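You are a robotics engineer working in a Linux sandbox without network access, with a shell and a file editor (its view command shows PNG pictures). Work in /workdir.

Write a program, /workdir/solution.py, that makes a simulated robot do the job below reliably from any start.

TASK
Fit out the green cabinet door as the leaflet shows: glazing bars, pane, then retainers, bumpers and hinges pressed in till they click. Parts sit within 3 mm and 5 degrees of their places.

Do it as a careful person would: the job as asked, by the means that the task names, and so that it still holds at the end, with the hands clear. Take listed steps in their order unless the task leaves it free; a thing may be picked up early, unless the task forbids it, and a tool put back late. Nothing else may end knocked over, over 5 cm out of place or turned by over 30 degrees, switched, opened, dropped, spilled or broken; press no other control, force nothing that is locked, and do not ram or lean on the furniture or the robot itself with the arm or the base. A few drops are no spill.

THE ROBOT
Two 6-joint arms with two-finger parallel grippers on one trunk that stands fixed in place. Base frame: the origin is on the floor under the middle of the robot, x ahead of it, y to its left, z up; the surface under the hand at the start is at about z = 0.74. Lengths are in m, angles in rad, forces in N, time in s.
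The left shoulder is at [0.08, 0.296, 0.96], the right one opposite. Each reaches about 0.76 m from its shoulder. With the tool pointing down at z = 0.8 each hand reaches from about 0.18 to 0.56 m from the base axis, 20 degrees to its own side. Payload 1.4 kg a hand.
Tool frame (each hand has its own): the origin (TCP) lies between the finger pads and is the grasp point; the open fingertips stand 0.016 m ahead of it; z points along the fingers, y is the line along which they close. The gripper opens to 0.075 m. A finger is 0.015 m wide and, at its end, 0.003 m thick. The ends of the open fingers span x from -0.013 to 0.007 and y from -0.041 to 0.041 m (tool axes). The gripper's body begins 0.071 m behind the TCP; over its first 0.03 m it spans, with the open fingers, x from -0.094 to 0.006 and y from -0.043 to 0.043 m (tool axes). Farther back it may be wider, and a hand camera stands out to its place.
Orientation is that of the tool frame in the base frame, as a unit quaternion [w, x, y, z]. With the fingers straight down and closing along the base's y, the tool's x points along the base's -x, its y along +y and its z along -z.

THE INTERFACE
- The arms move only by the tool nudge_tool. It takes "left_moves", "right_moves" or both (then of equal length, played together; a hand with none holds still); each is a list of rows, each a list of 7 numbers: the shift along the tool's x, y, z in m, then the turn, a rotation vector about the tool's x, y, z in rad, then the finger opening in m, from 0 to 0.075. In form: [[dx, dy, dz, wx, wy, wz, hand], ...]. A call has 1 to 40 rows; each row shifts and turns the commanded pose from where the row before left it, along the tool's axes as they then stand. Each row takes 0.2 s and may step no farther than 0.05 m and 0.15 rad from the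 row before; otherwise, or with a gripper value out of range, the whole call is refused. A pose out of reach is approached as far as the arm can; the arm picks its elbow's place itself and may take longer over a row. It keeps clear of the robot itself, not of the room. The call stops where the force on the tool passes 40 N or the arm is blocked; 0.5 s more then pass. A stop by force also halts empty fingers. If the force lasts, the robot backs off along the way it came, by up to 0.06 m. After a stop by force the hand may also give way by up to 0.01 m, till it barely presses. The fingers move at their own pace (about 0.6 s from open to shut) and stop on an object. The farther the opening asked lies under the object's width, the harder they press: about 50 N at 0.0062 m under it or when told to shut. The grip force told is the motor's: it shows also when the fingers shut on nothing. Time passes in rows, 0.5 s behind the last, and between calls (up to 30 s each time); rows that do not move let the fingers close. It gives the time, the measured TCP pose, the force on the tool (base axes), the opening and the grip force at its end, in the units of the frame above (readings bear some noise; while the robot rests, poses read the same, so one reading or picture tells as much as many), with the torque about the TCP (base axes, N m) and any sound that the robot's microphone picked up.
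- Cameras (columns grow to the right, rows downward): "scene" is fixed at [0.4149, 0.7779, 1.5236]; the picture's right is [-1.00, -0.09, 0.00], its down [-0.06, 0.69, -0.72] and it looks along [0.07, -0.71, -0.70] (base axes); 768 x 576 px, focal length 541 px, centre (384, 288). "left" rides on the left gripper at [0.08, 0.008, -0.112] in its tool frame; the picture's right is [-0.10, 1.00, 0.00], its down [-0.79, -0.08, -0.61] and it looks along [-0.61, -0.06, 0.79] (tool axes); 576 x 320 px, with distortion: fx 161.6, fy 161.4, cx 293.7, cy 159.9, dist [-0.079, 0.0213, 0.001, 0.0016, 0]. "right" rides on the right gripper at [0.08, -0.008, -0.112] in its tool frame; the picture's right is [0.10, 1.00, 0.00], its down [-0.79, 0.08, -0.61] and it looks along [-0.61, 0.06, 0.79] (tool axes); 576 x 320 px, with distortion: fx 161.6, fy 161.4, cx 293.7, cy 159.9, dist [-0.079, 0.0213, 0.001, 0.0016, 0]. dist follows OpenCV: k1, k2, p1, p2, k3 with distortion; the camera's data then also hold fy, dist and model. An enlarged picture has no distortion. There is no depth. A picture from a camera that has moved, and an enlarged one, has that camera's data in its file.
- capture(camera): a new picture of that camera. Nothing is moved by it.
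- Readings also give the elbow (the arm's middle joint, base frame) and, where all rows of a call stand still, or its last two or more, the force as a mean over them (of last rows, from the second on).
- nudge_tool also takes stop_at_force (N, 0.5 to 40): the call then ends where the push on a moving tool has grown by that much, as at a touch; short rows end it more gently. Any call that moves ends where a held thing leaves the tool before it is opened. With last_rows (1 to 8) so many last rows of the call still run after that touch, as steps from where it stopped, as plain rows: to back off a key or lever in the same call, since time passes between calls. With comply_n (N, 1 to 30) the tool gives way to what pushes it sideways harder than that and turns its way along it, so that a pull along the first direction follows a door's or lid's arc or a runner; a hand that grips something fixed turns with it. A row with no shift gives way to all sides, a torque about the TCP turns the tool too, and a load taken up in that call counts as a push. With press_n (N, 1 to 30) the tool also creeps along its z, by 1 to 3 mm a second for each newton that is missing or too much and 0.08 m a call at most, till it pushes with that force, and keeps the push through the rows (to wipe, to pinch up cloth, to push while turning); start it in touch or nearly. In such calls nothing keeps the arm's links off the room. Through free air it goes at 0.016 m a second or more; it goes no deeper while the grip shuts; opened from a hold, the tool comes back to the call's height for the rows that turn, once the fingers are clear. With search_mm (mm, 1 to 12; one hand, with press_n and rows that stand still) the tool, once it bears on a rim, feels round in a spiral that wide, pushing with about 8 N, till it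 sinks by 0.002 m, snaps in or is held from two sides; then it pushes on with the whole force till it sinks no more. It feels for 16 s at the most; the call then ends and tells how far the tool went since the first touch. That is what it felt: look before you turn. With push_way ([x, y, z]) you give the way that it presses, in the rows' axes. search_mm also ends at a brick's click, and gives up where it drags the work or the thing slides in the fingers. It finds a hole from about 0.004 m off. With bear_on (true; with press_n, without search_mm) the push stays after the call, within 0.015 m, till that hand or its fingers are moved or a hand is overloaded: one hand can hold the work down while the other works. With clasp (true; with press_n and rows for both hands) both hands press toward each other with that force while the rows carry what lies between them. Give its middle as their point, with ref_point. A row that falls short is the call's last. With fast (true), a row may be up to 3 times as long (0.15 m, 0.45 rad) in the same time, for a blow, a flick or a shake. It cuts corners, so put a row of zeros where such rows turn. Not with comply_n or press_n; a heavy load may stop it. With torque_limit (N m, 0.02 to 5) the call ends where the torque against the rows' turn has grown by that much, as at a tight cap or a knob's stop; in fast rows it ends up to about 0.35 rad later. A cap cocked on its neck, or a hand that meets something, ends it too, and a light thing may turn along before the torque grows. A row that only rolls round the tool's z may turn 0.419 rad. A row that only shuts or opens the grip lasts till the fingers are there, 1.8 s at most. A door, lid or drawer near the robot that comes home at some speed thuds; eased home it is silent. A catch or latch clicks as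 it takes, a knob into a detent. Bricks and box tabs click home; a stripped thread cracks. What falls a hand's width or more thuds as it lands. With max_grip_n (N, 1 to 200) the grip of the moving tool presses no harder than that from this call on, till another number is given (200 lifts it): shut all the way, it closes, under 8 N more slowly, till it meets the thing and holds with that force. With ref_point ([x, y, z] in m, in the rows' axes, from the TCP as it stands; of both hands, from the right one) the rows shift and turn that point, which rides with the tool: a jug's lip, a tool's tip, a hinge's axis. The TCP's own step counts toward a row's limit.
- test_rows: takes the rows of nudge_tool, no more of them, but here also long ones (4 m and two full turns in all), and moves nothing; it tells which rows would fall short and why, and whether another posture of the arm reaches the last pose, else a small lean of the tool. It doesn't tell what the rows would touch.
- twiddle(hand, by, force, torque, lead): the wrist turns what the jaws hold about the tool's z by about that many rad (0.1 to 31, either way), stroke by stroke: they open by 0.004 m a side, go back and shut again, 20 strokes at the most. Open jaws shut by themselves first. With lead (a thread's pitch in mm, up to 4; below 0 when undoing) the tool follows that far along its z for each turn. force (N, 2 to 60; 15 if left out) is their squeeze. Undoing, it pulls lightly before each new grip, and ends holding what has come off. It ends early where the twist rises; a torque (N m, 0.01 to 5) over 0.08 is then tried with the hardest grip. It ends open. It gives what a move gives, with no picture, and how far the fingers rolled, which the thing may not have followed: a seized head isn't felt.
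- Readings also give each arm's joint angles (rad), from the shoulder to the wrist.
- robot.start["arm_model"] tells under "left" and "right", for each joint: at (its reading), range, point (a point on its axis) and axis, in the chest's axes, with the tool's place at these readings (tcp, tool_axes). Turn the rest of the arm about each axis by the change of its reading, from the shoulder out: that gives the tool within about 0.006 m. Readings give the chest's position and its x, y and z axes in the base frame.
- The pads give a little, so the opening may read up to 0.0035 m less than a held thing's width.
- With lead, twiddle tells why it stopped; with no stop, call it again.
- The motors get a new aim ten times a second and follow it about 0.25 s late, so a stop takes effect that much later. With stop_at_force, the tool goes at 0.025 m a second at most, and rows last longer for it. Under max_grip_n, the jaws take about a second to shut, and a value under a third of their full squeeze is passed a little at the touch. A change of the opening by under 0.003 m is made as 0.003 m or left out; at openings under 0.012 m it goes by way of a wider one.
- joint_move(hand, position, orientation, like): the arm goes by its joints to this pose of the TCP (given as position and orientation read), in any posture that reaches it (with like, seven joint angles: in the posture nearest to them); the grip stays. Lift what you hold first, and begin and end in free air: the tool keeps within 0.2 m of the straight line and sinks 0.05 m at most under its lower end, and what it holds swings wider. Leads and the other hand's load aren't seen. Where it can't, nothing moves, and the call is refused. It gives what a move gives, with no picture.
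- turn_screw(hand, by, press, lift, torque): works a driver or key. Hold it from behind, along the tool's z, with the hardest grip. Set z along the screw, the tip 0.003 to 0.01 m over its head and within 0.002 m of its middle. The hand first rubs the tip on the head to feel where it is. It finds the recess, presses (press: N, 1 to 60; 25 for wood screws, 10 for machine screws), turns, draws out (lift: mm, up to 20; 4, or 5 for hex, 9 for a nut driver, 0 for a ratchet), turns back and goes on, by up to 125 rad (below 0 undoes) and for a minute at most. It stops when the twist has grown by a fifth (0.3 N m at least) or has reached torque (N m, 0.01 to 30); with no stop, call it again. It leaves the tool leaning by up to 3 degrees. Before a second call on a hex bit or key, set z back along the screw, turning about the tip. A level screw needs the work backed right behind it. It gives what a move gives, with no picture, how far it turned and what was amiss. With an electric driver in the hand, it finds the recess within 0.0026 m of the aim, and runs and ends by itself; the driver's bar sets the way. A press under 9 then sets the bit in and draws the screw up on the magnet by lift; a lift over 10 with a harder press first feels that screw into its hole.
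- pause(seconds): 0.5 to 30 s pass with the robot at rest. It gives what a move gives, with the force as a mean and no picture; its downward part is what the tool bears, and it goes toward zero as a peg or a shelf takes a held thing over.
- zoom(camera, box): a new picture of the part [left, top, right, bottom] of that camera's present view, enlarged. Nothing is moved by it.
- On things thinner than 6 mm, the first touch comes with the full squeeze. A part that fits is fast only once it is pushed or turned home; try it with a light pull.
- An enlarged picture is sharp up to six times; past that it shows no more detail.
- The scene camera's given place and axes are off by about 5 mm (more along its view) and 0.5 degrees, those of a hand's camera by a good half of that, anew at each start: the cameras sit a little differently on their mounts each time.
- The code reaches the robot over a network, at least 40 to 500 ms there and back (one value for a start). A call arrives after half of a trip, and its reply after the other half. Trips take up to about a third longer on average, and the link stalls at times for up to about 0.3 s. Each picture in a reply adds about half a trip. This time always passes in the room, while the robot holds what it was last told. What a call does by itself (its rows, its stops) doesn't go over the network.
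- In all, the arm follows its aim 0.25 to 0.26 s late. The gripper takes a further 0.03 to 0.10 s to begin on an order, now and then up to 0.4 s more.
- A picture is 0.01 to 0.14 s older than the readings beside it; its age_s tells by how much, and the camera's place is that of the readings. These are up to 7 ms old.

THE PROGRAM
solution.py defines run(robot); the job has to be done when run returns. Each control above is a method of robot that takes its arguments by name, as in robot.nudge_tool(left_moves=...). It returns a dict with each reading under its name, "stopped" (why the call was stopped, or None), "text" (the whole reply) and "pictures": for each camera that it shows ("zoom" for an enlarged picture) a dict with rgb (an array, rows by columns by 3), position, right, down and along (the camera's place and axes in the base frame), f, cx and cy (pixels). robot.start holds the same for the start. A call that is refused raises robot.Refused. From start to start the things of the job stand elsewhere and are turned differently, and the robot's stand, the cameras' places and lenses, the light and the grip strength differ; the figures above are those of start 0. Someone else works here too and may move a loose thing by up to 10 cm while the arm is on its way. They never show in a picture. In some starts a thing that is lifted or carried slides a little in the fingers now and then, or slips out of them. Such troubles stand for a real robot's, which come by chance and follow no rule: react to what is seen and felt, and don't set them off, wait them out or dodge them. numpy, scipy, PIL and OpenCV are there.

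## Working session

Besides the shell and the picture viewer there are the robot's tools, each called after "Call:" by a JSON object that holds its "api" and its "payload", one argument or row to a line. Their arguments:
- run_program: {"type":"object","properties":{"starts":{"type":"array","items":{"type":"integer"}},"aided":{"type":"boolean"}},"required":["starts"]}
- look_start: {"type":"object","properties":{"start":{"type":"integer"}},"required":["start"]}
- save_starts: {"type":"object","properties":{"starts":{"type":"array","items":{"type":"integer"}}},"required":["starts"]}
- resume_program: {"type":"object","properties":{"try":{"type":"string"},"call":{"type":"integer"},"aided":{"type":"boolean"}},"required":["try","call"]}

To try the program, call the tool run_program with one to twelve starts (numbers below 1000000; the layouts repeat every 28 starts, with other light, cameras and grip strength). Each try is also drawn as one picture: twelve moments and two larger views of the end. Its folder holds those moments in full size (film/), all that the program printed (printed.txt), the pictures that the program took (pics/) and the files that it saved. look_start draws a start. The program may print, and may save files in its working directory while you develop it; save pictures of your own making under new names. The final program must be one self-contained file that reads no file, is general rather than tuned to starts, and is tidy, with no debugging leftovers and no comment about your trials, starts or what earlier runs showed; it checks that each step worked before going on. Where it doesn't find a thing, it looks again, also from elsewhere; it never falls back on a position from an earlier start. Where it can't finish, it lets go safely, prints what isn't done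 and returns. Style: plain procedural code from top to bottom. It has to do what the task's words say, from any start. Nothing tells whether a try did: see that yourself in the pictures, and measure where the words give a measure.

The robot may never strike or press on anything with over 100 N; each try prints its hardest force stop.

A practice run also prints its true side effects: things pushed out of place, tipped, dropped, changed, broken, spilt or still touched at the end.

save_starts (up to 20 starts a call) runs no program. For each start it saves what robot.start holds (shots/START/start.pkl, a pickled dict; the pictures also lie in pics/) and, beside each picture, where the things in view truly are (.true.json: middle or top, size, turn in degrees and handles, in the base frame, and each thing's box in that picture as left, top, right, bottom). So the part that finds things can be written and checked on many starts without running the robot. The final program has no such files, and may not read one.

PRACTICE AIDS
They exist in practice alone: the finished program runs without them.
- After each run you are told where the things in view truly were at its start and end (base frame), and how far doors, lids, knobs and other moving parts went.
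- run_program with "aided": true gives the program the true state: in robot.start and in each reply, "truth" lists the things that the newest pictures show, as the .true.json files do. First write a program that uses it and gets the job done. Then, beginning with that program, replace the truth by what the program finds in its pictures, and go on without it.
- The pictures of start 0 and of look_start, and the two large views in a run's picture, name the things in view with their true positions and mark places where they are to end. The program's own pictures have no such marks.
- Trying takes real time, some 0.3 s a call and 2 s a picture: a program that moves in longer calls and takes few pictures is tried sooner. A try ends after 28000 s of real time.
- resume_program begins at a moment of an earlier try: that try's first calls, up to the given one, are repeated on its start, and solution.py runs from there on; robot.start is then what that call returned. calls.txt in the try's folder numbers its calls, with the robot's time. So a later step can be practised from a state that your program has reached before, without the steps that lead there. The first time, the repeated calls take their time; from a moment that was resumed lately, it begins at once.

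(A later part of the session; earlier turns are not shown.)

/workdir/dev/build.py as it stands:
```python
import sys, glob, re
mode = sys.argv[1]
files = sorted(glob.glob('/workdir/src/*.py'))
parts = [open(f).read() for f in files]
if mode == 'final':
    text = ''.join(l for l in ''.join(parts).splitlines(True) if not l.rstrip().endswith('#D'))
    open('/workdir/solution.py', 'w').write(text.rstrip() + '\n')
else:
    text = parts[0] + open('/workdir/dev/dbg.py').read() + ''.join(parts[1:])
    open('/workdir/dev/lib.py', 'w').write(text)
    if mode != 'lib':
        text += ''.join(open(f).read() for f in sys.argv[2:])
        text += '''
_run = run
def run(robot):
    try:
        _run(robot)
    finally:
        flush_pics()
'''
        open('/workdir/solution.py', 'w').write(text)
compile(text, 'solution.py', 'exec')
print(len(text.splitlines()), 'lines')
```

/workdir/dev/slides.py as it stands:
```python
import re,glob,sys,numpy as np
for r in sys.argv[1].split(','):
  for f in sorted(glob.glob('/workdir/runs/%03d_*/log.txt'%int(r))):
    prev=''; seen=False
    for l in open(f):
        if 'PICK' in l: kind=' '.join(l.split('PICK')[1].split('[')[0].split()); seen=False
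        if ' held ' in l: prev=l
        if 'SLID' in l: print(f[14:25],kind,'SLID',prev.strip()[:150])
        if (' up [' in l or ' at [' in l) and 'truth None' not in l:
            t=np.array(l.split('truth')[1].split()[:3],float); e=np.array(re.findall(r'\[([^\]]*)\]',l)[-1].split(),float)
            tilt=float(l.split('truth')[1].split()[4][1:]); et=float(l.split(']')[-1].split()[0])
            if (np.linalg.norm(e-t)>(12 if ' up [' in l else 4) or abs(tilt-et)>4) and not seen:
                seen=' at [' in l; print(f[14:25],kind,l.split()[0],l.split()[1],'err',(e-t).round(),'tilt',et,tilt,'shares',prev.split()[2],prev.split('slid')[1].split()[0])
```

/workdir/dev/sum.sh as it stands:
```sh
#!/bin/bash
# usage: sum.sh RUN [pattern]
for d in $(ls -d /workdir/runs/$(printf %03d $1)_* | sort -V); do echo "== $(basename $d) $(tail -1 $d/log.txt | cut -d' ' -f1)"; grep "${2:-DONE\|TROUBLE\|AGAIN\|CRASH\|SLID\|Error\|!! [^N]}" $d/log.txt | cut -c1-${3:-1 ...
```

```bash
cd /workdir; python3 dev/slides.py 27,30,31,32 2>&1 | cut -c1-190 | head -60
```

```text
027_start0/ left hinge 556/814s at err [-2. -1.  4.] tilt 0.0 3.0 shares 0.46 0.7
027_start0/ right hinge SLID 585/860s  held 0.58 61 [-2. -0.1 -0.8 -0.3 2.3 0.2] slid 0.93 101 [2. 0.2 -3.1 0.9 -26.7 0.6]
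027_start14 right pane SLID 240/391s  held 0.25 21 [0. 1.8 -0.2 4.2 -0.2 -1.4] slid 0.97 89 [-0.7 0.4 -6.8 1.9 -1.3 -0.3]
027_start14 left bumper SLID 496/843s  held 0.83 58 [0.6 -0.2 0.2 8.8 -15.6 0. ] slid 1.0 73 [1.9 -0.4 -0.3 6.1 -44.6 -0. ]
027_start14 left hinge SLID 535/906s  held 0.22 28 [0.3 -0.9 0. -2.4 0.1 -0. ] slid 0.71 87 [1.1 0.1 -4.8 5.2 -45.2 -5.3]
027_start15 left retainer 315/433s at err [-0.  5.  0.] tilt 1.0 0.0 shares 0.7 0.67
027_start16 left short bar 326/397s up err [ 0.  1. 20.] tilt 0.0 18.0 shares 0.59 0.84
027_start16 left short bar SLID 331/404s  held 0.63 100 [0.4 0.2 0. 1.3 0. 4.6] slid 0.89 246 [-0.1 0.2 -10. -0.3 70.9 4.3]
027_start16 right pane SLID 496/611s  held 0.72 73 [-3.3 0.8 -1.2 0.7 -1.5 -0.5] slid 0.98 101 [-0.6 0.3 -3.6 -0.5 -1.9 0.9]
027_start18 left retainer SLID 391/681s  held 0.16 14 [-0. -0.5 0. -17.1 1.8 -0. ] slid 0.4 40 [0.4 -0.2 2. 3. 10.7 0. ]
030_start12 left short bar SLID 121/181s  held 0.64 151 [0.7 -0.4 0.2 -2.4 1.6 -1.8] slid 0.88 223 [-1.5 -0.4 -9.3 -3.2 136.8 -1.6]
030_start14 left hinge SLID 626/1022s  held 0.13 19 [0.2 0.3 0.1 3.5 -0.1 -1.4] slid 0.61 86 [1.3 0.1 -4. 5.6 -29.4 -4.3]
030_start16 left retainer SLID 485/645s  held 0.2 18 [-0.5 -0. -0.1 11. 5.1 -0. ] slid 0.48 46 [-0.4 -0.2 2.4 -0.4 -9.7 -0. ]
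030_start19 left retainer SLID 408/560s  held 0.09 8 [0.2 -0.9 0.1 -30. 1. 0. ] slid 0.47 47 [0.8 -0.3 1.9 -2.5 3.6 -0. ]
030_start4/ left retainer SLID 476/623s  held 0.18 19 [0.3 0.3 0. 11.7 -1.6 0. ] slid 0.48 49 [-0. 0.1 2.1 24. 15.5 0. ]
030_start4/ left bumper SLID 556/729s  held 0.83 59 [0.2 -0. -0. 20.3 -7. 0. ] slid 1.0 74 [2. -0.1 -0.7 19. -42.6 -0. ]
031_start33 left hinge 612/978s at err [-2.  0.  4.] tilt 1.0 2.0 shares 0.39 0.69
031_start34 left retainer SLID 423/588s  held 0.2 19 [-0.2 -0.4 -0.1 -19.2 -6. -0. ] slid 0.42 43 [0.9 -0.3 2.3 -2.6 8.5 0. ]
031_start35 left retainer SLID 493/829s  held 0.15 15 [-0. -0.1 0. 2.4 4.6 0. ] slid 0.4 36 [1. -0.2 2.3 -1. -26.9 -0. ]
031_start35 left hinge SLID 598/1007s  held 0.03 3 [-0.4 0.1 -0.2 1.9 -0.8 -0.9] slid 0.99 107 [-0.2 -0.1 -16. 0.3 -16.1 -0.5]
031_start35 left hinge SLID 604/1018s  held 0.11 16 [-0.2 -0.4 -0.1 -5.8 -0.5 3.6] slid 0.59 79 [2.5 0.5 -7. 5.3 -30.9 -2.2]
031_start36 right pane SLID 247/420s  held 0.72 74 [-4. 1. -1.6 2.1 -0.7 -0.6] slid 1.0 99 [-0.5 0.2 -4.5 -1.2 -1.9 2. ]
031_start38 left short bar SLID 439/534s  held 0.84 111 [-0.4 -0.3 0.2 2.5 1.5 -1.4] slid 0.96 196 [-1.7 -0.4 -0.6 1. 22.9 -3.8]
031_start38 left bumper SLID 944/1169s  held 0.71 52 [1.8 -0.7 0.9 -46.1 -35.4 -0.2] slid 1.0 71 [1.8 -0.5 1.3 -16.6 -125.2 -0. ]
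```

```bash
cd /workdir; python3 dev/build.py dev; cp solution.py dev/sol_033.py
```

```text
1451 lines
```

Call:
{"api": "run_program", "payload": {
  "starts": [56,57,58,59,60,61,62,63,64,65,66,67],
  "aided": true
}}

```text
start 56: the program ran to its end; ended at 958 s after 608 calls; force stops 0; side effects: none; picture: runs/033_start56/film.png
truly, at the start (base frame, m): long glazing bar middle [0.542, 0.179, 0.746], turned -3.0 degrees; short glazing bar middle [0.529, 0.218, 0.746], turned -91.0 degrees; short glazing bar middle [0.45, 0.289, 0.746], turned -86.0 degrees; clear pane middle [0.542, -0.392, 0.757], turned -24.0 degrees; glass retainer middle [0.396, 0.443, 0.758], turned -108.0 degrees; glass retainer middle [0.445, 0.426, 0.758], turned -108.0 degrees; glass retainer middle [0.495, 0.41, 0.758], turned -108.0 degrees; glass retainer middle [0.381, 0.397, 0.758], turned -108.0 degrees; stem bumper middle [0.43, 0.381, 0.757], turned -108.0 degrees; stem bumper middle [0.48, 0.364, 0.757], turned -108.0 degrees; cup hinge middle [0.655, 0.258, 0.78], turned -116.0 degrees; cup hinge middle [0.592, 0.398, 0.78], turned -95.0 degrees; fittings block middle [0.438, 0.404, 0.748], turned -108.0 degrees; green door frame middle [0.535, -0.05, 0.751], turned -90.0 degrees
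truly, at the end (base frame, m): long glazing bar middle [0.535, -0.05, 0.751], turned -90.0 degrees; short glazing bar middle [0.535, -0.009, 0.751], turned -90.0 degrees; short glazing bar middle [0.535, -0.091, 0.751], turned -90.0 degrees; clear pane middle [0.534, -0.051, 0.774], turned 90.0 degrees; glass retainer middle [0.622, -0.05, 0.765], turned -163.0 degrees; glass retainer middle [0.534, 0.087, 0.765], turned -149.0 degrees; glass retainer middle [0.448, -0.05, 0.765], turned -163.0 degrees; glass retainer middle [0.535, -0.187, 0.765], turned -175.0 degrees; stem bumper middle [0.43, -0.205, 0.763], turned -172.0 degrees; stem bumper middle [0.429, 0.105, 0.763], turned -143.0 degrees; cup hinge middle [0.642, 0.06, 0.79], turned -90.0 degrees; cup hinge middle [0.642, -0.16, 0.79], turned -90.0 degrees; fittings block middle [0.435, 0.402, 0.748], turned -108.0 degrees

start 57: the program ran to its end; ended at 919 s after 657 calls; force stops 0; side effects: none; picture: runs/033_start57/film.png
truly, at the start (base frame, m): long glazing bar middle [0.5, 0.211, 0.746], turned 0.0 degrees; short glazing bar middle [0.496, 0.253, 0.746], turned -88.0 degrees; short glazing bar middle [0.49, 0.169, 0.746], turned -93.0 degrees; clear pane middle [0.656, -0.392, 0.757], turned -19.0 degrees; glass retainer middle [0.373, 0.402, 0.758], turned -86.0 degrees; glass retainer middle [0.425, 0.406, 0.758], turned -86.0 degrees; glass retainer middle [0.477, 0.409, 0.758], turned -86.0 degrees; glass retainer middle [0.376, 0.354, 0.758], turned -86.0 degrees; stem bumper middle [0.428, 0.358, 0.757], turned -86.0 degrees; stem bumper middle [0.48, 0.362, 0.757], turned -86.0 degrees; cup hinge middle [0.713, 0.276, 0.78], turned -88.0 degrees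; cup hinge middle [0.638, 0.318, 0.78], turned -63.0 degrees; fittings block middle [0.426, 0.382, 0.748], turned -86.0 degrees; green door frame middle [0.535, -0.05, 0.751], turned -90.0 degrees
truly, at the end (base frame, m): long glazing bar middle [0.535, -0.05, 0.751], turned -90.0 degrees; short glazing bar middle [0.534, -0.009, 0.751], turned -90.0 degrees; short glazing bar middle [0.535, -0.091, 0.751], turned -90.0 degrees; clear pane middle [0.535, -0.05, 0.774], turned 90.0 degrees; glass retainer middle [0.622, -0.05, 0.765], turned -138.0 degrees; glass retainer middle [0.535, 0.087, 0.765], turned -129.0 degrees; glass retainer middle [0.448, -0.05, 0.765], turned -148.0 degrees; glass retainer middle [0.535, -0.187, 0.765], turned -145.0 degrees; stem bumper middle [0.43, -0.205, 0.763], turned -152.0 degrees; stem bumper middle [0.43, 0.105, 0.763], turned -126.0 degrees; cup hinge middle [0.642, 0.06, 0.79], turned -90.0 degrees; cup hinge middle [0.642, -0.16, 0.79], turned -90.0 degrees; fittings block middle [0.425, 0.382, 0.748], turned -88.0 degrees

start 58: the program ran to its end; ended at 954 s after 639 calls; force stops 0; side effects: none; picture: runs/033_start58/film.png
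truly, at the start (base frame, m): long glazing bar middle [0.406, 0.196, 0.746], turned -6.0 degrees; short glazing bar middle [0.445, 0.242, 0.746], turned -88.0 degrees; short glazing bar middle [0.538, 0.295, 0.746], turned -87.0 degrees; clear pane middle [0.503, -0.374, 0.757], turned 19.0 degrees; glass retainer middle [0.393, 0.441, 0.758], turned -103.0 degrees; glass retainer middle [0.444, 0.429, 0.758], turned -103.0 degrees; glass retainer middle [0.494, 0.417, 0.758], turned -103.0 degrees; glass retainer middle [0.382, 0.394, 0.758], turned -103.0 degrees; stem bumper middle [0.433, 0.382, 0.757], turned -103.0 degrees; stem bumper middle [0.483, 0.371, 0.757], turned -103.0 degrees; cup hinge middle [0.685, 0.273, 0.78], turned -95.0 degrees; cup hinge middle [0.624, 0.384, 0.78], turned -122.0 degrees; fittings block middle [0.438, 0.406, 0.748], turned -103.0 degrees; green door frame middle [0.535, -0.05, 0.751], turned -90.0 degrees
truly, at the end (base frame, m): long glazing bar middle [0.535, -0.05, 0.751], turned -90.0 degrees; short glazing bar middle [0.536, -0.092, 0.751], turned -90.0 degrees; short glazing bar middle [0.535, -0.009, 0.751], turned -90.0 degrees; clear pane middle [0.536, -0.05, 0.774], turned 90.0 degrees; glass retainer middle [0.622, -0.05, 0.765], turned -159.0 degrees; glass retainer middle [0.534, 0.087, 0.765], turned -145.0 degrees; glass retainer middle [0.448, -0.051, 0.765], turned -160.0 degrees; glass retainer middle [0.535, -0.187, 0.765], turned -166.0 degrees; stem bumper middle [0.43, -0.206, 0.763], turned -169.0 degrees; cup hinge middle [0.642, 0.06, 0.79], turned -90.0 degrees; cup hinge middle [0.643, -0.16, 0.79], turned -90.0 degrees; fittings block middle [0.436, 0.402, 0.748], turned -103.0 degrees

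start 59: the program ran to its end; ended at 930 s after 665 calls; force stops 0; side effects: none; picture: runs/033_start59/film.png
truly, at the start (base frame, m): long glazing bar middle [0.521, 0.196, 0.746], turned -2.0 degrees; short glazing bar middle [0.516, 0.153, 0.746], turned -90.0 degrees; short glazing bar middle [0.457, 0.291, 0.746], turned -85.0 degrees; clear pane middle [0.436, -0.38, 0.757], turned -5.0 degrees; glass retainer middle [0.39, 0.4, 0.758], turned -92.0 degrees; glass retainer middle [0.442, 0.398, 0.758], turned -92.0 degrees; glass retainer middle [0.494, 0.396, 0.758], turned -92.0 degrees; glass retainer middle [0.388, 0.352, 0.758], turned -92.0 degrees; stem bumper middle [0.44, 0.35, 0.757], turned -92.0 degrees; stem bumper middle [0.492, 0.348, 0.757], turned -92.0 degrees; cup hinge middle [0.711, 0.227, 0.78], turned -79.0 degrees; cup hinge middle [0.61, 0.361, 0.78], turned -91.0 degrees; fittings block middle [0.441, 0.374, 0.748], turned -92.0 degrees; green door frame middle [0.535, -0.05, 0.751], turned -90.0 degrees
truly, at the end (base frame, m): long glazing bar middle [0.535, -0.05, 0.751], turned -90.0 degrees; short glazing bar middle [0.534, -0.092, 0.751], turned -90.0 degrees; short glazing bar middle [0.534, -0.01, 0.751], turned -90.0 degrees; clear pane middle [0.536, -0.05, 0.774], turned 90.0 degrees; glass retainer middle [0.622, -0.05, 0.765], turned -144.0 degrees; glass retainer middle [0.534, 0.087, 0.765], turned -133.0 degrees; glass retainer middle [0.448, -0.05, 0.765], turned -147.0 degrees; glass retainer middle [0.535, -0.187, 0.765], turned -148.0 degrees; stem bumper middle [0.429, 0.104, 0.763], turned -127.0 degrees; stem bumper middle [0.43, -0.206, 0.763], turned -153.0 degrees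; cup hinge middle [0.642, 0.06, 0.79], turned -90.0 degrees; cup hinge middle [0.642, -0.16, 0.79], turned -90.0 degrees; fittings block middle [0.437, 0.374, 0.748], turned -92.0 degrees
Trying again: no long bar was found.
Trying again: the long bar is no longer where it was.
Trying again: no bumper was found.

start 60: the program ran to its end; ended at 997 s after 685 calls; force stops 0; side effects: none; picture: runs/033_start60/film.png
truly, at the start (base frame, m): long glazing bar middle [0.538, 0.188, 0.746], turned 1.0 degrees; short glazing bar middle [0.502, 0.253, 0.746], turned -86.0 degrees; short glazing bar middle [0.483, 0.318, 0.746], turned -92.0 degrees; clear pane middle [0.459, -0.384, 0.757], turned 7.0 degrees; glass retainer middle [0.38, 0.435, 0.758], turned -99.0 degrees; glass retainer middle [0.432, 0.427, 0.758], turned -99.0 degrees; glass retainer middle [0.483, 0.419, 0.758], turned -99.0 degrees; glass retainer middle [0.373, 0.388, 0.758], turned -99.0 degrees; stem bumper middle [0.424, 0.38, 0.757], turned -99.0 degrees; stem bumper middle [0.475, 0.371, 0.757], turned -99.0 degrees; cup hinge middle [0.626, 0.266, 0.78], turned -77.0 degrees; cup hinge middle [0.672, 0.382, 0.78], turned -102.0 degrees; fittings block middle [0.428, 0.403, 0.748], turned -99.0 degrees; green door frame middle [0.535, -0.05, 0.751], turned -90.0 degrees
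truly, at the end (base frame, m): long glazing bar middle [0.534, -0.049, 0.751], turned -90.0 degrees; short glazing bar middle [0.534, -0.008, 0.751], turned -90.0 degrees; short glazing bar middle [0.534, -0.091, 0.751], turned -90.0 degrees; clear pane middle [0.533, -0.05, 0.774], turned 90.0 degrees; glass retainer middle [0.621, -0.05, 0.765], turned -152.0 degrees; glass retainer middle [0.534, 0.087, 0.765], turned -142.0 degrees; glass retainer middle [0.447, -0.05, 0.765], turned -157.0 degrees; glass retainer middle [0.534, -0.187, 0.765], turned -161.0 degrees; stem bumper middle [0.429, -0.205, 0.763], turned -165.0 degrees; cup hinge middle [0.642, -0.16, 0.79], turned -90.0 degrees; cup hinge middle [0.642, 0.06, 0.79], turned -89.0 degrees; fittings block middle [0.424, 0.403, 0.748], turned -100.0 degrees

start 61: the program ran to its end; ended at 909 s after 620 calls; force stops 0; side effects: none; picture: runs/033_start61/film.png
truly, at the start (base frame, m): long glazing bar middle [0.462, 0.194, 0.746], turned -3.0 degrees; short glazing bar middle [0.443, 0.243, 0.746], turned -97.0 degrees; short glazing bar middle [0.49, 0.284, 0.746], turned -91.0 degrees; clear pane middle [0.577, -0.406, 0.757], turned -28.0 degrees; glass retainer middle [0.423, 0.384, 0.758], turned -65.0 degrees; glass retainer middle [0.47, 0.406, 0.758], turned -65.0 degrees; glass retainer middle [0.517, 0.428, 0.758], turned -65.0 degrees; glass retainer middle [0.443, 0.341, 0.758], turned -65.0 degrees; stem bumper middle [0.49, 0.363, 0.757], turned -65.0 degrees; stem bumper middle [0.537, 0.385, 0.757], turned -65.0 degrees; cup hinge middle [0.614, 0.26, 0.78], turned -97.0 degrees; cup hinge middle [0.608, 0.401, 0.78], turned -83.0 degrees; green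 door frame middle [0.535, -0.05, 0.751], turned -90.0 degrees; fittings block middle [0.48, 0.384, 0.748], turned -65.0 degrees
truly, at the end (base frame, m): long glazing bar middle [0.534, -0.05, 0.751], turned -90.0 degrees; short glazing bar middle [0.535, -0.091, 0.751], turned -90.0 degrees; short glazing bar middle [0.535, -0.008, 0.751], turned -90.0 degrees; clear pane middle [0.535, -0.05, 0.774], turned 90.0 degrees; glass retainer middle [0.534, -0.186, 0.765], turned -123.0 degrees; glass retainer middle [0.534, 0.088, 0.765], turned -103.0 degrees; glass retainer middle [0.447, -0.049, 0.765], turned -121.0 degrees; glass retainer middle [0.621, -0.049, 0.765], turned -100.0 degrees; stem bumper middle [0.429, -0.204, 0.763], turned -125.0 degrees; cup hinge middle [0.641, 0.061, 0.79], turned -90.0 degrees; cup hinge middle [0.641, -0.159, 0.79], turned -91.0 degrees; fittings block middle [0.477, 0.383, 0.748], turned -64.0 degrees

start 62: the program ran to its end; ended at 921 s after 645 calls; force stops 0; side effects: none; picture: runs/033_start62/film.png
truly, at the start (base frame, m): long glazing bar middle [0.491, 0.185, 0.746], turned 0.0 degrees; short glazing bar middle [0.485, 0.25, 0.746], turned -94.0 degrees; short glazing bar middle [0.501, 0.3, 0.746], turned -86.0 degrees; clear pane middle [0.536, -0.375, 0.757], turned -15.0 degrees; glass retainer middle [0.401, 0.411, 0.758], turned -80.0 degrees; glass retainer middle [0.452, 0.42, 0.758], turned -80.0 degrees; glass retainer middle [0.503, 0.429, 0.758], turned -80.0 degrees; glass retainer middle [0.41, 0.363, 0.758], turned -80.0 degrees; stem bumper middle [0.461, 0.373, 0.757], turned -80.0 degrees; stem bumper middle [0.512, 0.382, 0.757], turned -80.0 degrees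; cup hinge middle [0.7, 0.268, 0.78], turned -76.0 degrees; cup hinge middle [0.657, 0.357, 0.78], turned -106.0 degrees; green door frame middle [0.535, -0.05, 0.751], turned -90.0 degrees; fittings block middle [0.457, 0.396, 0.748], turned -80.0 degrees
truly, at the end (base frame, m): long glazing bar middle [0.534, -0.05, 0.751], turned -90.0 degrees; short glazing bar middle [0.534, -0.091, 0.751], turned -90.0 degrees; short glazing bar middle [0.534, -0.009, 0.751], turned -90.0 degrees; clear pane middle [0.534, -0.05, 0.774], turned 90.0 degrees; glass retainer middle [0.621, -0.05, 0.765], turned -129.0 degrees; glass retainer middle [0.534, 0.087, 0.765], turned -121.0 degrees; glass retainer middle [0.447, -0.05, 0.765], turned -137.0 degrees; glass retainer middle [0.534, -0.187, 0.765], turned -132.0 degrees; stem bumper middle [0.429, 0.105, 0.763], turned -116.0 degrees; stem bumper middle [0.429, -0.205, 0.763], turned -142.0 degrees; cup hinge middle [0.641, 0.06, 0.79], turned -90.0 degrees; cup hinge middle [0.642, -0.16, 0.79], turned -90.0 degrees; fittings block middle [0.455, 0.397, 0.748], turned -79.0 degrees

start 63: the program ran to its end; ended at 947 s after 645 calls; force stops 0; side effects: none; picture: runs/033_start63/film.png
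truly, at the start (base frame, m): long glazing bar middle [0.498, 0.176, 0.746], turned 2.0 degrees; short glazing bar middle [0.507, 0.228, 0.746], turned -77.0 degrees; short glazing bar middle [0.47, 0.292, 0.746], turned -87.0 degrees; clear pane middle [0.653, -0.369, 0.757], turned 16.0 degrees; glass retainer middle [0.351, 0.417, 0.758], turned -101.0 degrees; glass retainer middle [0.402, 0.407, 0.758], turned -101.0 degrees; glass retainer middle [0.453, 0.397, 0.758], turned -101.0 degrees; glass retainer middle [0.342, 0.37, 0.758], turned -101.0 degrees; stem bumper middle [0.393, 0.36, 0.757], turned -101.0 degrees; stem bumper middle [0.444, 0.35, 0.757], turned -101.0 degrees; cup hinge middle [0.684, 0.263, 0.78], turned -68.0 degrees; cup hinge middle [0.681, 0.395, 0.78], turned -78.0 degrees; fittings block middle [0.397, 0.383, 0.748], turned -101.0 degrees; green door frame middle [0.535, -0.05, 0.751], turned -90.0 degrees
truly, at the end (base frame, m): long glazing bar middle [0.535, -0.05, 0.751], turned -90.0 degrees; short glazing bar middle [0.535, -0.01, 0.751], turned -90.0 degrees; short glazing bar middle [0.534, -0.091, 0.751], turned -90.0 degrees; clear pane middle [0.536, -0.05, 0.774], turned 90.0 degrees; glass retainer middle [0.622, -0.05, 0.765], turned -154.0 degrees; glass retainer middle [0.535, 0.087, 0.765], turned -142.0 degrees; glass retainer middle [0.448, -0.05, 0.765], turned -157.0 degrees; glass retainer middle [0.535, -0.187, 0.765], turned -173.0 degrees; stem bumper middle [0.43, -0.205, 0.763], turned -164.0 degrees; stem bumper middle [0.43, 0.105, 0.763], turned -136.0 degrees; cup hinge middle [0.642, -0.16, 0.79], turned -90.0 degrees; cup hinge middle [0.642, 0.06, 0.79], turned -90.0 degrees; fittings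 block middle [0.397, 0.384, 0.748], turned -102.0 degrees

start 64: the program ran to its end; ended at 971 s after 695 calls; force stops 0; side effects: none; picture: runs/033_start64/film.png
truly, at the start (base frame, m): long glazing bar middle [0.538, 0.179, 0.746], turned 1.0 degrees; short glazing bar middle [0.498, 0.254, 0.746], turned -86.0 degrees; short glazing bar middle [0.482, 0.306, 0.746], turned -93.0 degrees; clear pane middle [0.536, -0.371, 0.757], turned -12.0 degrees; glass retainer middle [0.459, 0.408, 0.758], turned -90.0 degrees; glass retainer middle [0.511, 0.408, 0.758], turned -90.0 degrees; glass retainer middle [0.563, 0.408, 0.758], turned -90.0 degrees; glass retainer middle [0.459, 0.36, 0.758], turned -90.0 degrees; stem bumper middle [0.511, 0.36, 0.757], turned -90.0 degrees; stem bumper middle [0.563, 0.36, 0.757], turned -90.0 degrees; cup hinge middle [0.669, 0.266, 0.78], turned -112.0 degrees; cup hinge middle [0.626, 0.366, 0.78], turned -101.0 degrees; fittings block middle [0.511, 0.384, 0.748], turned -90.0 degrees; green door frame middle [0.535, -0.05, 0.751], turned -90.0 degrees
truly, at the end (base frame, m): long glazing bar middle [0.534, -0.049, 0.751], turned -90.0 degrees; short glazing bar middle [0.534, -0.008, 0.751], turned -90.0 degrees; short glazing bar middle [0.534, -0.091, 0.751], turned -90.0 degrees; clear pane middle [0.535, -0.05, 0.774], turned 90.0 degrees; glass retainer middle [0.621, -0.049, 0.765], turned -140.0 degrees; glass retainer middle [0.534, 0.088, 0.765], turned -129.0 degrees; glass retainer middle [0.447, -0.049, 0.765], turned -143.0 degrees; glass retainer middle [0.534, -0.186, 0.765], turned -142.0 degrees; stem bumper middle [0.429, -0.204, 0.763], turned -149.0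 degrees; stem bumper middle [0.429, 0.106, 0.763], turned -124.0 degrees; cup hinge middle [0.641, 0.061, 0.79], turned -90.0 degrees; cup hinge middle [0.641, -0.159, 0.79], turned -90.0 degrees; fittings block middle [0.503, 0.384, 0.748], turned -91.0 degrees

start 65: the program ran to its end; ended at 834 s after 633 calls; force stops 0; side effects: none; picture: runs/033_start65/film.png
truly, at the start (base frame, m): long glazing bar middle [0.508, 0.186, 0.746], turned -6.0 degrees; short glazing bar middle [0.502, 0.243, 0.746], turned -83.0 degrees; short glazing bar middle [0.505, 0.287, 0.746], turned -90.0 degrees; clear pane middle [0.532, -0.401, 0.757], turned 16.0 degrees; glass retainer middle [0.448, 0.393, 0.758], turned -77.0 degrees; glass retainer middle [0.499, 0.404, 0.758], turned -77.0 degrees; glass retainer middle [0.55, 0.416, 0.758], turned -77.0 degrees; glass retainer middle [0.459, 0.346, 0.758], turned -77.0 degrees; stem bumper middle [0.509, 0.357, 0.757], turned -77.0 degrees; stem bumper middle [0.56, 0.369, 0.757], turned -77.0 degrees; cup hinge middle [0.634, 0.258, 0.78], turned -97.0 degrees; cup hinge middle [0.696, 0.376, 0.78], turned -110.0 degrees; green door frame middle [0.535, -0.05, 0.751], turned -90.0 degrees; fittings block middle [0.504, 0.381, 0.748], turned -77.0 degrees
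truly, at the end (base frame, m): long glazing bar middle [0.534, -0.049, 0.751], turned -90.0 degrees; short glazing bar middle [0.535, -0.008, 0.751], turned -90.0 degrees; short glazing bar middle [0.534, -0.091, 0.751], turned -90.0 degrees; clear pane middle [0.535, -0.05, 0.774], turned 90.0 degrees; glass retainer middle [0.534, -0.186, 0.765], turned -135.0 degrees; glass retainer middle [0.534, 0.088, 0.765], turned -115.0 degrees; glass retainer middle [0.447, -0.049, 0.765], turned -133.0 degrees; glass retainer middle [0.621, -0.049, 0.765], turned -115.0 degrees; stem bumper middle [0.429, -0.204, 0.763], turned -136.0 degrees; stem bumper middle [0.429, 0.106, 0.763], turned -111.0 degrees; cup hinge middle [0.641, -0.159, 0.79], turned -90.0 degrees; cup hinge middle [0.642, 0.061, 0.79], turned -90.0 degrees; fittings block middle [0.499, 0.38, 0.748], turned -77.0 degrees

start 66: the program ran to its end; ended at 918 s after 648 calls; force stops 0; side effects: none; picture: runs/033_start66/film.png
truly, at the start (base frame, m): long glazing bar middle [0.493, 0.182, 0.746], turned -3.0 degrees; short glazing bar middle [0.604, 0.236, 0.746], turned -94.0 degrees; short glazing bar middle [0.517, 0.291, 0.746], turned -96.0 degrees; clear pane middle [0.465, -0.407, 0.757], turned -1.0 degrees; glass retainer middle [0.388, 0.431, 0.758], turned -107.0 degrees; glass retainer middle [0.438, 0.416, 0.758], turned -107.0 degrees; glass retainer middle [0.488, 0.401, 0.758], turned -107.0 degrees; glass retainer middle [0.374, 0.386, 0.758], turned -107.0 degrees; stem bumper middle [0.424, 0.37, 0.757], turned -107.0 degrees; stem bumper middle [0.474, 0.355, 0.757], turned -107.0 degrees; cup hinge middle [0.726, 0.227, 0.78], turned -107.0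 degrees; cup hinge middle [0.594, 0.411, 0.78], turned -72.0 degrees; green door frame middle [0.535, -0.05, 0.751], turned -90.0 degrees; fittings block middle [0.431, 0.393, 0.748], turned -107.0 degrees
truly, at the end (base frame, m): long glazing bar middle [0.535, -0.051, 0.751], turned -90.0 degrees; short glazing bar middle [0.535, -0.01, 0.751], turned -90.0 degrees; short glazing bar middle [0.535, -0.092, 0.751], turned -90.0 degrees; clear pane middle [0.534, -0.052, 0.774], turned 90.0 degrees; glass retainer middle [0.622, -0.051, 0.765], turned -160.0 degrees; glass retainer middle [0.535, 0.086, 0.765], turned -142.0 degrees; glass retainer middle [0.448, -0.051, 0.765], turned -162.0 degrees; glass retainer middle [0.535, -0.188, 0.765], turned -167.0 degrees; stem bumper middle [0.43, -0.206, 0.763], turned -171.0 degrees; stem bumper middle [0.43, 0.104, 0.763], turned -142.0 degrees; cup hinge middle [0.642, 0.06, 0.79], turned -90.0 degrees; cup hinge middle [0.642, -0.16, 0.79], turned -90.0 degrees; fittings block middle [0.426, 0.394, 0.748], turned -107.0 degrees
Trying again: a part slipped out of the right hand.

start 67: the program ran to its end; ended at 1557 s after 1125 calls; force stops 0; side effects: none; picture: runs/033_start67/film.png
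truly, at the start (base frame, m): long glazing bar middle [0.409, 0.208, 0.746], turned 2.0 degrees; short glazing bar middle [0.546, 0.169, 0.746], turned -88.0 degrees; short glazing bar middle [0.474, 0.291, 0.746], turned -101.0 degrees; clear pane middle [0.496, -0.365, 0.757], turned 14.0 degrees; glass retainer middle [0.414, 0.412, 0.758], turned -89.0 degrees; glass retainer middle [0.466, 0.413, 0.758], turned -89.0 degrees; glass retainer middle [0.518, 0.413, 0.758], turned -89.0 degrees; glass retainer middle [0.415, 0.364, 0.758], turned -89.0 degrees; stem bumper middle [0.467, 0.365, 0.757], turned -89.0 degrees; stem bumper middle [0.518, 0.365, 0.757], turned -89.0 degrees; cup hinge middle [0.653, 0.265, 0.78], turned -96.0 degrees; cup hinge middle [0.662, 0.363, 0.78], turned -123.0 degrees; green door frame middle [0.535, -0.05, 0.751], turned -90.0 degrees; fittings block middle [0.466, 0.389, 0.748], turned -89.0 degrees
truly, at the end (base frame, m): long glazing bar middle [0.536, -0.05, 0.751], turned -90.0 degrees; short glazing bar middle [0.536, -0.009, 0.751], turned -90.0 degrees; short glazing bar middle [0.536, -0.091, 0.751], turned -90.0 degrees; clear pane middle [0.536, -0.05, 0.774], turned 90.0 degrees; glass retainer middle [0.622, -0.05, 0.765], turned -134.0 degrees; glass retainer middle [0.536, 0.087, 0.765], turned -131.0 degrees; glass retainer middle [0.448, -0.05, 0.765], turned -144.0 degrees; glass retainer middle [0.535, -0.187, 0.765], turned -146.0 degrees; stem bumper middle [0.43, -0.205, 0.763], turned -151.0 degrees; cup hinge middle [0.642, -0.16, 0.79], turned -90.0 degrees; cup hinge middle [0.643, 0.06, 0.79], turned -90.0 degrees; fittings block middle [0.461, 0.388, 0.748], turned -89.0 degrees
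Trying again: the long bar would not go in.
Trying again: the long bar would not go in.
```

```bash
cd /workdir; dev/sum.sh 33 "TROUBLE\|AGAIN\|SLID [hpsl]\|thud\|force on\|CRASH" 170; for s in 58 60 61 67; do grep "DONE bumper" runs/033_start$s/log.txt | tail -1; done
```

```text
== 033_start56 606/952s
== 033_start57 655/913s
== 033_start58 637/948s
== 033_start59 663/924s
58/91s TROUBLE no long bar was found ['-14 246 6 y-2 t0', '-19 203 6 y-90 t0', '-78 341 6 y-85 t0']
72/112s TROUBLE the long bar is no longer where it was ['1 303 6 y-2 t0', '-19 203 6 y-90 t0', '-78 341 6 y-85 t0']
286/389s SLID pane [-0.6 0.3 -6.7 -1.3 -2.9 0.7]
521/729s TROUBLE no bumper was found ['-98 400 17 y-92 t0', '-105 -156 23 y-153 t0']
648/902s SLID hinge [1.7 -0.2 -4.9 -2.2 -42. 0.3]
== 033_start60 683/991s
237/336s AGAIN
265/370s AGAIN
269/373s SLID short bar [0.5 -0.5 1.2 0.1 -72.7 -3.1]
== 033_start61 618/903s
== 033_start62 643/915s
224/312s AGAIN
== 033_start63 642/939s
262/374s SLID pane [-0.4 0.4 -5.7 -0.2 -3.4 -0.2]
571/835s SLID hinge [4. 0.6 -21.1 -0.2 -38.3 1.8]
576/843s SLID hinge [-0.5 -0.6 -2.6 -0.5 95.3 0.2]
== 033_start64 693/965s
184/257s AGAIN
== 033_start65 631/829s
572/748s SLID hinge [0.8 0.4 -3.4 4.2 -12.3 -1. ]
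== 033_start66 646/913s
245/336s TROUBLE a part slipped out of the right hand ['-82 -350 17 y-1 t0']
== 033_start67 1123/1551s
128/187s AGAIN
156/221s AGAIN
181/252s AGAIN
244/328s AGAIN
244/328s TROUBLE the long bar would not go in ['-1 1 17 y-90 t3', '11 219 6 y-88 t0', '-61 341 6 y-101 t0']
341/463s AGAIN
366/494s AGAIN
450/596s AGAIN
510/669s AGAIN
510/669s TROUBLE the long bar would not go in ['-1 1 18 y-90 t2', '11 219 6 y-88 t0', '-61 341 6 y-101 t0']
522/775s DONE bumper -106 154 23 y-142 t0
572/826s DONE bumper -106 156 23 y-137 t0
504/736s DONE bumper -106 156 23 y-101 t0
972/1339s DONE bumper -106 156 23 y-124 t0
```

```bash
cd /workdir; awk -F/ '$1>=60 && $1<=245' runs/033_start67/log.txt | grep "work\|  at \|AGAIN\|seated\|width\| up " | cut -c1-100 | sed 's/ work / /'| awk '{printf "%s | ", $0; if (NR%2==0) print ""}' | head -50
```

```text
63/103s  width 0.0127 59.7 [-47. 0.3 60.1] | 66/106s  up [-128.3 259. 104. ] 1 truth -129 258 104 y2 t1 | 
71/116s  at [1.2 -2.6 31.5 -8.2 -46.3 0. ] truth -3 2 42 y-90 t2 est [-2.5 -0.9 42.5] 3 | 76/125s  [0. 0.] [2.4 0.2 10.1] 1 1 28 y-90 t2 | 
78/127s  [0. 0.] [2.6 0.5 10. ] 0 1 31 y-90 t4 | 80/130s  [-0. -0.7] [2.7 0.5 9.9] 0 1 31 y-90 t4 | 
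82/132s  [-0. -1.] [2.8 0. 9.2] 0 1 30 y-91 t3 | 84/134s  [-0. -1.2] [2.9 -1.3 7.7] -3 1 28 y-91 t3 | 
86/137s  [-0. -0.] [3.1 -1.2 4.3] -1 1 25 y-90 t3 | 88/139s  [-0. -0.] [3.6 -1.1 0.4] -2 1 23 y-91 t4 | 
89/139s  [0. 0.] [2.3 -3.7 25.7] -2 1 23 y-91 t4 | 91/142s  [0. 0.] [2.3 -1.6 24. ] -1 1 22 y-90 t4 | 
93/144s  [0. 0.] [2.4 -2.7 20.9] -2 1 20 y-90 t4 | 95/147s  [0. 0.] [2.4 -2.6 19.2] -2 1 19 y-90 t3 | 
97/149s  [0. 0.] [2.5 -2.5 16.2] -2 1 17 y-90 t3 | 99/152s  [0. 0.] [2.5 -2.5 16.1] -2 1 17 y-90 t3 | 
101/154s  [-0. 0.7] [2.4 -1.2 15.9] -1 1 18 y-90 t3 | 103/156s  [-0. 1.] [2.4 -1.2 15.9] -1 1 17 y-90 t3 | 
105/158s  [-0. 1.2] [2.4 -1. 15.8] -1 1 18 y-90 t2 | 107/161s  [-0. 1.5] [2.4 -0.9 15.8] -1 1 17 y-90 t3 | 
109/163s  [-0. 1.7] [2.4 -0.3 15.9] 0 1 18 y-90 t2 | 111/166s  [-0. 2.] [2.4 0.3 16. ] 0 1 18 y-90 t2 | 
113/168s  [-0. 0.7] [2.4 -0.3 15.8] 0 1 18 y-90 t2 | 115/170s  [-0. 1.] [2.4 0.2 15.7] 0 1 18 y-90 t2 | 
117/173s  [-0. 1.2] [2.4 0.6 15.7] 0 1 18 y-90 t2 | 119/175s  [-0. 1.5] [2.4 0.5 15.7] 0 1 18 y-90 t2 | 
121/177s  [-0. 1.7] [2.4 0.5 15.7] 0 1 18 y-90 t2 | 123/180s  [-0. 2.] [2.4 0.5 15.7] 0 1 18 y-90 t2 | 
125/182s  [-0. -0.7] [2.4 -0.5 13.8] -1 1 16 y-90 t2 | 127/184s  [-0. -0.] [2.4 -0.5 12.1] -1 1 15 y-90 t2 | 
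128/187s AGAIN | 132/190s  at [-4. 3.2 32.5 -5.9 -32.3 16.3] truth 3 8 44 y-89 t1 est [3.2 4.2 43.5] 2 | 
138/200s  [0. 0.] [3.3 2.3 9.9] 1 1 30 y-90 t3 | 140/202s  [0. 0.] [3.1 2.4 9.9] 1 2 31 y-91 t4 | 
142/205s  [-0. -0.7] [3.1 2.3 9.9] 1 2 31 y-91 t4 | 144/207s  [-0. -1.] [3.1 2.1 9.8] 1 2 31 y-91 t4 | 
146/209s  [-0. -1.2] [3.1 1.9 9.8] 1 2 31 y-91 t4 | 148/212s  [-0. -1.5] [3.1 0. 9.8] -1 2 31 y-91 t4 | 
150/214s  [-0. -1.7] [3.2 -1.2 9.1] -3 2 31 y-91 t4 | 152/216s  [-0. 0.7] [3.4 -0.3 6.4] -2 1 28 y-91 t4 | 
154/219s  [-0. 0.] [3.6 -0.3 4. ] -2 1 26 y-91 t4 | 156/221s  [-0. 0.] [4.2 -1.1 -0.3] -3 1 24 y-91 t5 | 
156/221s AGAIN | 160/224s  at [0.9 0.9 33. -1.2 -44.3 6.4] truth 0 4 44 y-90 t2 est [0.9 -0.6 44. ] 3 | 
165/233s  [0. 0.] [4.1 2.3 11.2] 1 1 30 y-91 t3 | 167/235s  [0. 0.] [3.4 2.3 9.8] 0 2 31 y-91 t4 | 
169/238s  [-0. -0.7] [3.4 1.4 9.8] 0 2 31 y-91 t4 | 171/240s  [-0. -1.] [3.4 1.2 9.8] 0 2 31 y-91 t4 | 
173/242s  [-0. -1.2] [3.4 1.1 9.7] -1 2 31 y-91 t4 | 175/245s  [-0. -1.5] [3.4 -0.4 9.7] -2 2 31 y-91 t4 | 
177/247s  [-0. -1.7] [3.6 -1.3 7.7] -3 2 29 y-91 t4 | 179/249s  [-0. -0.] [4.1 -1.1 3.2] -3 1 26 y-91 t4 | 
181/252s  [-0. -0.] [4.5 -1. -0.9] -3 1 24 y-91 t5 | 181/252s AGAIN | 
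185/255s  at [0.5 0.4 35.9 2.1 -51.9 6.5] truth 0 4 47 y-90 t2 est [0.4 -0.2 46.9] 3 | 188/261s  [0. 0.] [3.6 2.3 11.2] 2 1 30 y-90 t3 | 
190/264s  [0. 0.] [3. 0.7 9.4] -2 2 30 y-91 t3 | 192/266s  [0. 0.] [2.9 0.5 9.4] -2 2 30 y-91 t3 | 
194/268s  [-0. -0.7] [2.9 0.3 9.4] -1 2 30 y-91 t3 | 196/271s  [-0. -1.] [2.9 0.2 9.4] -1 2 30 y-91 t3 | 
198/273s  [-0. -1.2] [3. 0.1 9.4] -1 2 30 y-91 t3 | 200/276s  [-0. -1.5] [3. -1.4 9. ] -3 2 30 y-91 t3 | 
202/278s  [-0. 0.7] [3.2 -0.3 6.7] -2 1 28 y-91 t3 | 204/280s  [-0. 0.] [3.7 -1.2 1.5] -3 1 24 y-91 t4 | 
205/280s  [0. 0.] [2.5 -3.5 26.5] -3 1 24 y-91 t4 | 207/283s  [0. 0.] [2.5 -2.5 23.2] -2 1 21 y-91 t4 | 
209/286s  [0. 0.] [2.6 -5.1 22.3] -4 1 20 y-91 t4 | 211/288s  [-0. 0.7] [2.6 -1. 20.5] -2 1 19 y-90 t4 | 
213/290s  [-0. 0.] [2.7 -4.9 19.2] -4 1 18 y-91 t3 | 215/292s  [-0. 0.7] [2.7 -2.3 17.7] -2 1 18 y-91 t3 | 
217/295s  [-0. 0.] [2.7 -4.6 16.8] -3 1 17 y-91 t3 | 219/297s  [-0. 0.7] [2.7 -2. 16.3] -2 1 17 y-90 t3 | 
221/300s  [-0. 1.] [2.7 -2. 16.2] -2 1 17 y-90 t3 | 223/302s  [-0. 1.2] [2.7 -0.7 16.2] -1 1 17 y-90 t3 | 
225/304s  [-0. 1.5] [2.7 -0.7 16.2] -1 1 17 y-90 t3 | 227/306s  [-0. 1.7] [2.7 -0.7 16.1] -1 1 17 y-90 t3 | 
229/309s  [-0. 2.] [2.7 -0.5 16.1] -1 1 17 y-90 t3 | 231/311s  [-0. 0.7] [2.7 -0.5 16.1] -1 1 17 y-90 t3 | 
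233/314s  [-0. 1.] [2.6 -0.4 16. ] -1 1 17 y-90 t3 | 235/316s  [-0. 1.2] [2.7 -0.5 16. ] -1 1 17 y-90 t3 | 
237/318s  [-0. 1.5] [2.6 -0.2 16.1] -1 1 17 y-90 t3 | 239/321s  [-0. 1.7] [2.6 -0.2 16. ] -1 1 17 y-90 t3 | 
241/323s  [-0. 2.] [2.6 -0.1 16. ] -1 1 17 y-90 t3 | 243/325s  [-0. -0.7] [2.7 -0.1 15.7] -1 1 17 y-90 t3 | 
244/328s AGAIN | 
```

```bash
cd /workdir; p(){ echo "== $1"; awk -F/ -v a=$2 -v b=$3 '$1>=a && $1<=b' runs/033_start$1/log.txt | grep "work\|  at \|AGAIN\|seated\|width\| up " | cut -c1-100 | sed 's/ work / /; s/^[0-9]*\/[0-9]*s//'| awk '{printf "%s |", $0; if (NR%3==0) print ""}'; echo; }; p 60 180 266; p 62 165 225; p 64 125 185
```

```text
== 60
  width 0.013 54.1 [-18.4 1.3 31.8] |  up [-37.7 304.4 102.9] 1 truth -37 304 103 y-86 t0 |  at [0.4 1.3 34.7 0.8 -80. -7. ] truth 1 43 46 y-90 t5 est [-0.1 42.3 45.7] 5 |
  [0. 0.] [5.1 -2.7 11.7] 5 39 30 y-90 t5 |  [0. 0.] [4.6 -2.4 11.4] 4 39 32 y-90 t7 |  [-0. 0.7] [2.6 -0.8 11. ] 2 42 31 y-89 t6 |
  [-0. 1.] [-0.3 0.2 9.8] -1 42 29 y-90 t6 |  [-0. 1.2] [0.2 0.1 6.6] -1 42 27 y-90 t6 |  [-0. 0.] [0.6 0.1 0.9] -1 42 22 y-90 t7 |
  [0. 0.] [-0.8 0.3 22.2] -1 42 22 y-90 t7 |  [0. 0.] [-0.8 0.5 19.4] -1 42 20 y-90 t7 |  [0. 0.] [-0.6 0.2 15.1] 0 42 18 y-90 t5 |
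  [0. 0.] [-0.6 0. 12.9] 0 42 17 y-90 t5 |  [0. 0.] [-0.6 -0.1 12. ] 0 42 18 y-90 t4 |  [0. 0.7] [0.2 0.2 11. ] 0 42 18 y-90 t4 |
  [0. 1.] [-0.9 0.6 10.4] 0 42 19 y-90 t3 |  [0. 1.2] [0.1 1.1 10.3] 0 42 19 y-90 t3 |  [-0. 0.7] [-0.1 1. 9.1] 0 42 19 y-90 t3 |
  [-0. 1.] [-0. 1.1 8.5] 1 42 19 y-90 t3 |  [-0. 1.2] [-1.1 0.9 7.3] 0 42 19 y-90 t3 |  [-0. 1.5] [-0.3 1.4 6.6] 0 43 19 y-90 t3 |
  [-0. 1.7] [-0.6 1.6 5.1] 0 43 17 y-90 t4 |  [-0. 2.] [-0.3 2. 5.1] 0 43 17 y-89 t4 |  [0. -0.7] [-0.8 1. 4.1] 0 42 17 y-90 t5 |
  [0. -1.] [-0.3 -1.3 3. ] 1 41 16 y-91 t3 |  seated [-0.2 0. 2.8] [-0.2 -0.7 2.8] [-0.2 -0.2 2.8] 1 41 15 y-90 t3 | AGAIN |
  at [-0.5 -2.4 30.9 -8.8 -93.2 -9.1] truth 1 39 44 y-90 t8 est [-1. 38.7 41.8] 5 |  [0. 0.] [4. -0.3 10.9] 5 42 31 y-90 t8 |  [0. 0.] [-1.4 0.1 1.1] -1 43 22 y-89 t8 |
  [0. 0.] [-2.3 1.3 17.5] -1 43 22 y-89 t8 |  [0. 0.] [-2.3 -0.5 15.7] -1 42 21 y-90 t8 |  [0. 0.] [-2.3 -0.4 13.8] -1 42 20 y-90 t7 |
  [0. 0.] [-2.2 -0.4 11.8] 0 42 19 y-90 t6 |  [0. 0.] [-2.3 0.1 7.3] 0 42 17 y-90 t5 |  [0. 0.] [-2.4 0. 6.9] 0 42 20 y-90 t3 |
  [0. -0.7] [-2.8 -0.5 5.4] 0 42 19 y-90 t3 |  [0. -0.] [-2.8 -0.6 2.7] 0 42 17 y-90 t5 |  seated [-2.7 0.3 4.1] [-2.7 -0.6 2.8] [-2.7 0. 3.7] 0 42 17 y-90 t5 |
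 AGAIN |
== 62
  width 0.013 55.8 [-16.8 0.1 31.3] |  up [-38.7 352.5 101.9] 1 truth -37 351 101 y-86 t1 |  at [0. -0.4 31.4 -0.6 -77.1 -12.7] truth -1 41 43 y-90 t4 est [-0.5 40.6 42.4] 4 |
  [0. 0.] [3. -0.2 8.7] 2 42 27 y-90 t5 |  [0. 0.] [2.1 0. 2.6] 1 42 24 y-89 t7 |  [0. 0.] [0.4 0.6 22.5] 1 42 24 y-89 t7 |
  [0. 0.] [-0.5 0.5 23.4] -1 42 24 y-90 t8 |  [0. -0.7] [-0.4 0.1 23.4] -1 42 23 y-90 t8 |  [0. -1.] [-0.5 -0.3 23.5] -1 42 23 y-90 t8 |
  [0. -1.2] [-0.5 -0.6 23.5] -1 42 23 y-90 t8 |  [0. -1.5] [-0.5 -1.2 21. ] -1 41 21 y-90 t7 |  [0. -0.] [-0.3 -0.3 18.8] -1 42 20 y-90 t7 |
  [0. -0.] [-0.3 -1.2 16.7] -1 41 19 y-90 t6 |  [0. -0.] [-0.2 -1.1 14.2] -1 41 18 y-90 t5 |  [0. -0.] [-0.2 -1.1 12.9] -1 41 17 y-90 t4 |
  [0. 0.7] [-0.3 -1. 10.9] -1 41 17 y-90 t3 |  [0. 0.] [-0.4 -0.9 9.2] -1 41 17 y-90 t2 |  [0. 0.] [-0.6 -1. 7.8] -1 41 17 y-90 t1 |
  [0. 0.7] [0.4 -0.9 6.6] 0 41 17 y-90 t0 |  [0. 1.] [-0.8 -0.9 5.5] -1 41 17 y-90 t1 |  [0. 1.2] [0.4 -0.9 6.4] 0 41 17 y-90 t0 |
  [0. 1.5] [-0.1 -0.9 5.7] 0 41 17 y-90 t0 |  [0. 1.7] [0.5 -0.9 6.2] 0 41 17 y-90 t0 |  [0. 2.] [0.2 -0.8 5.7] 0 41 17 y-90 t0 |
  [-0. -0.7] [0.4 -0.9 5.9] 0 41 17 y-90 t0 | AGAIN |
== 64
  width 0.0132 50.4 [-14.9 0.1 35.7] |  up [-57.7 358.3 105.9] 1 truth -56 357 104 y-93 t1 |  at [1.4 0.9 34.2 2.9 -86.2 -11.3] truth 1 -40 46 y-91 t5 est [0.9 -40.1 45.2] 5 |
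  [0. 0.] [3.6 -2.4 11.7] 3 -42 30 y-90 t5 |  [0. 0.] [4. -2.4 11.8] 3 -42 32 y-90 t7 |  [-0. 0.7] [-0.2 0.6 10. ] -1 -39 29 y-89 t6 |
  [-0. 0.] [0.6 0.3 4.5] -1 -40 24 y-90 t6 |  [-0. 0.] [1.5 0.8 -0.7] -1 -40 22 y-90 t8 |  [0. 0.] [-0.3 1.4 23. ] -1 -40 22 y-90 t8 |
  [0. 0.] [-0.1 2.4 20.7] -1 -39 21 y-89 t7 |  [0. 0.] [0.1 1.2 17.1] -1 -40 19 y-90 t6 |  [0. 0.] [0. 1.4 15.3] -1 -40 18 y-90 t5 |
  [0. 0.] [-0.1 2. 13.8] -1 -39 17 y-89 t4 |  [0. 0.] [-0.1 2.1 13.6] -1 -39 17 y-90 t4 |  [0. -0.7] [-0.4 1.8 13.2] -1 -40 18 y-90 t4 |
  [0. -1.] [0.7 -0.9 12.4] 0 -41 17 y-90 t4 |  [0. -1.2] [-0.7 -0.2 11.1] -1 -41 17 y-90 t3 |  [0. -1.5] [0.3 -0.3 10.1] 0 -41 17 y-90 t2 |
  [0. -1.7] [-0.8 -0.6 8.1] -1 -41 17 y-90 t1 |  [0. -0.] [-0.7 -0.6 6.4] -1 -41 17 y-90 t1 |  [0. -0.] [-0.5 -0.6 6.4] 0 -41 17 y-90 t0 |
  [0. -0.7] [0.5 -0.7 6.3] 1 -41 17 y-90 t0 |  [0. -1.] [0.3 -0.4 6.1] 0 -41 17 y-90 t0 |  [0. -1.2] [0.5 -0.8 6.2] 1 -41 17 y-90 t0 |
  [0. -1.5] [-0.7 -0.7 5.6] -1 -41 17 y-90 t0 |  [0. -1.7] [0.4 -0.7 6.3] 1 -41 17 y-90 t0 |  [0. -2.] [0.3 -0.9 5.8] 1 -41 17 y-90 t0 |
  [-0. 0.7] [0.4 0.4 3.7] 1 -40 14 y-90 t0 | AGAIN |
```

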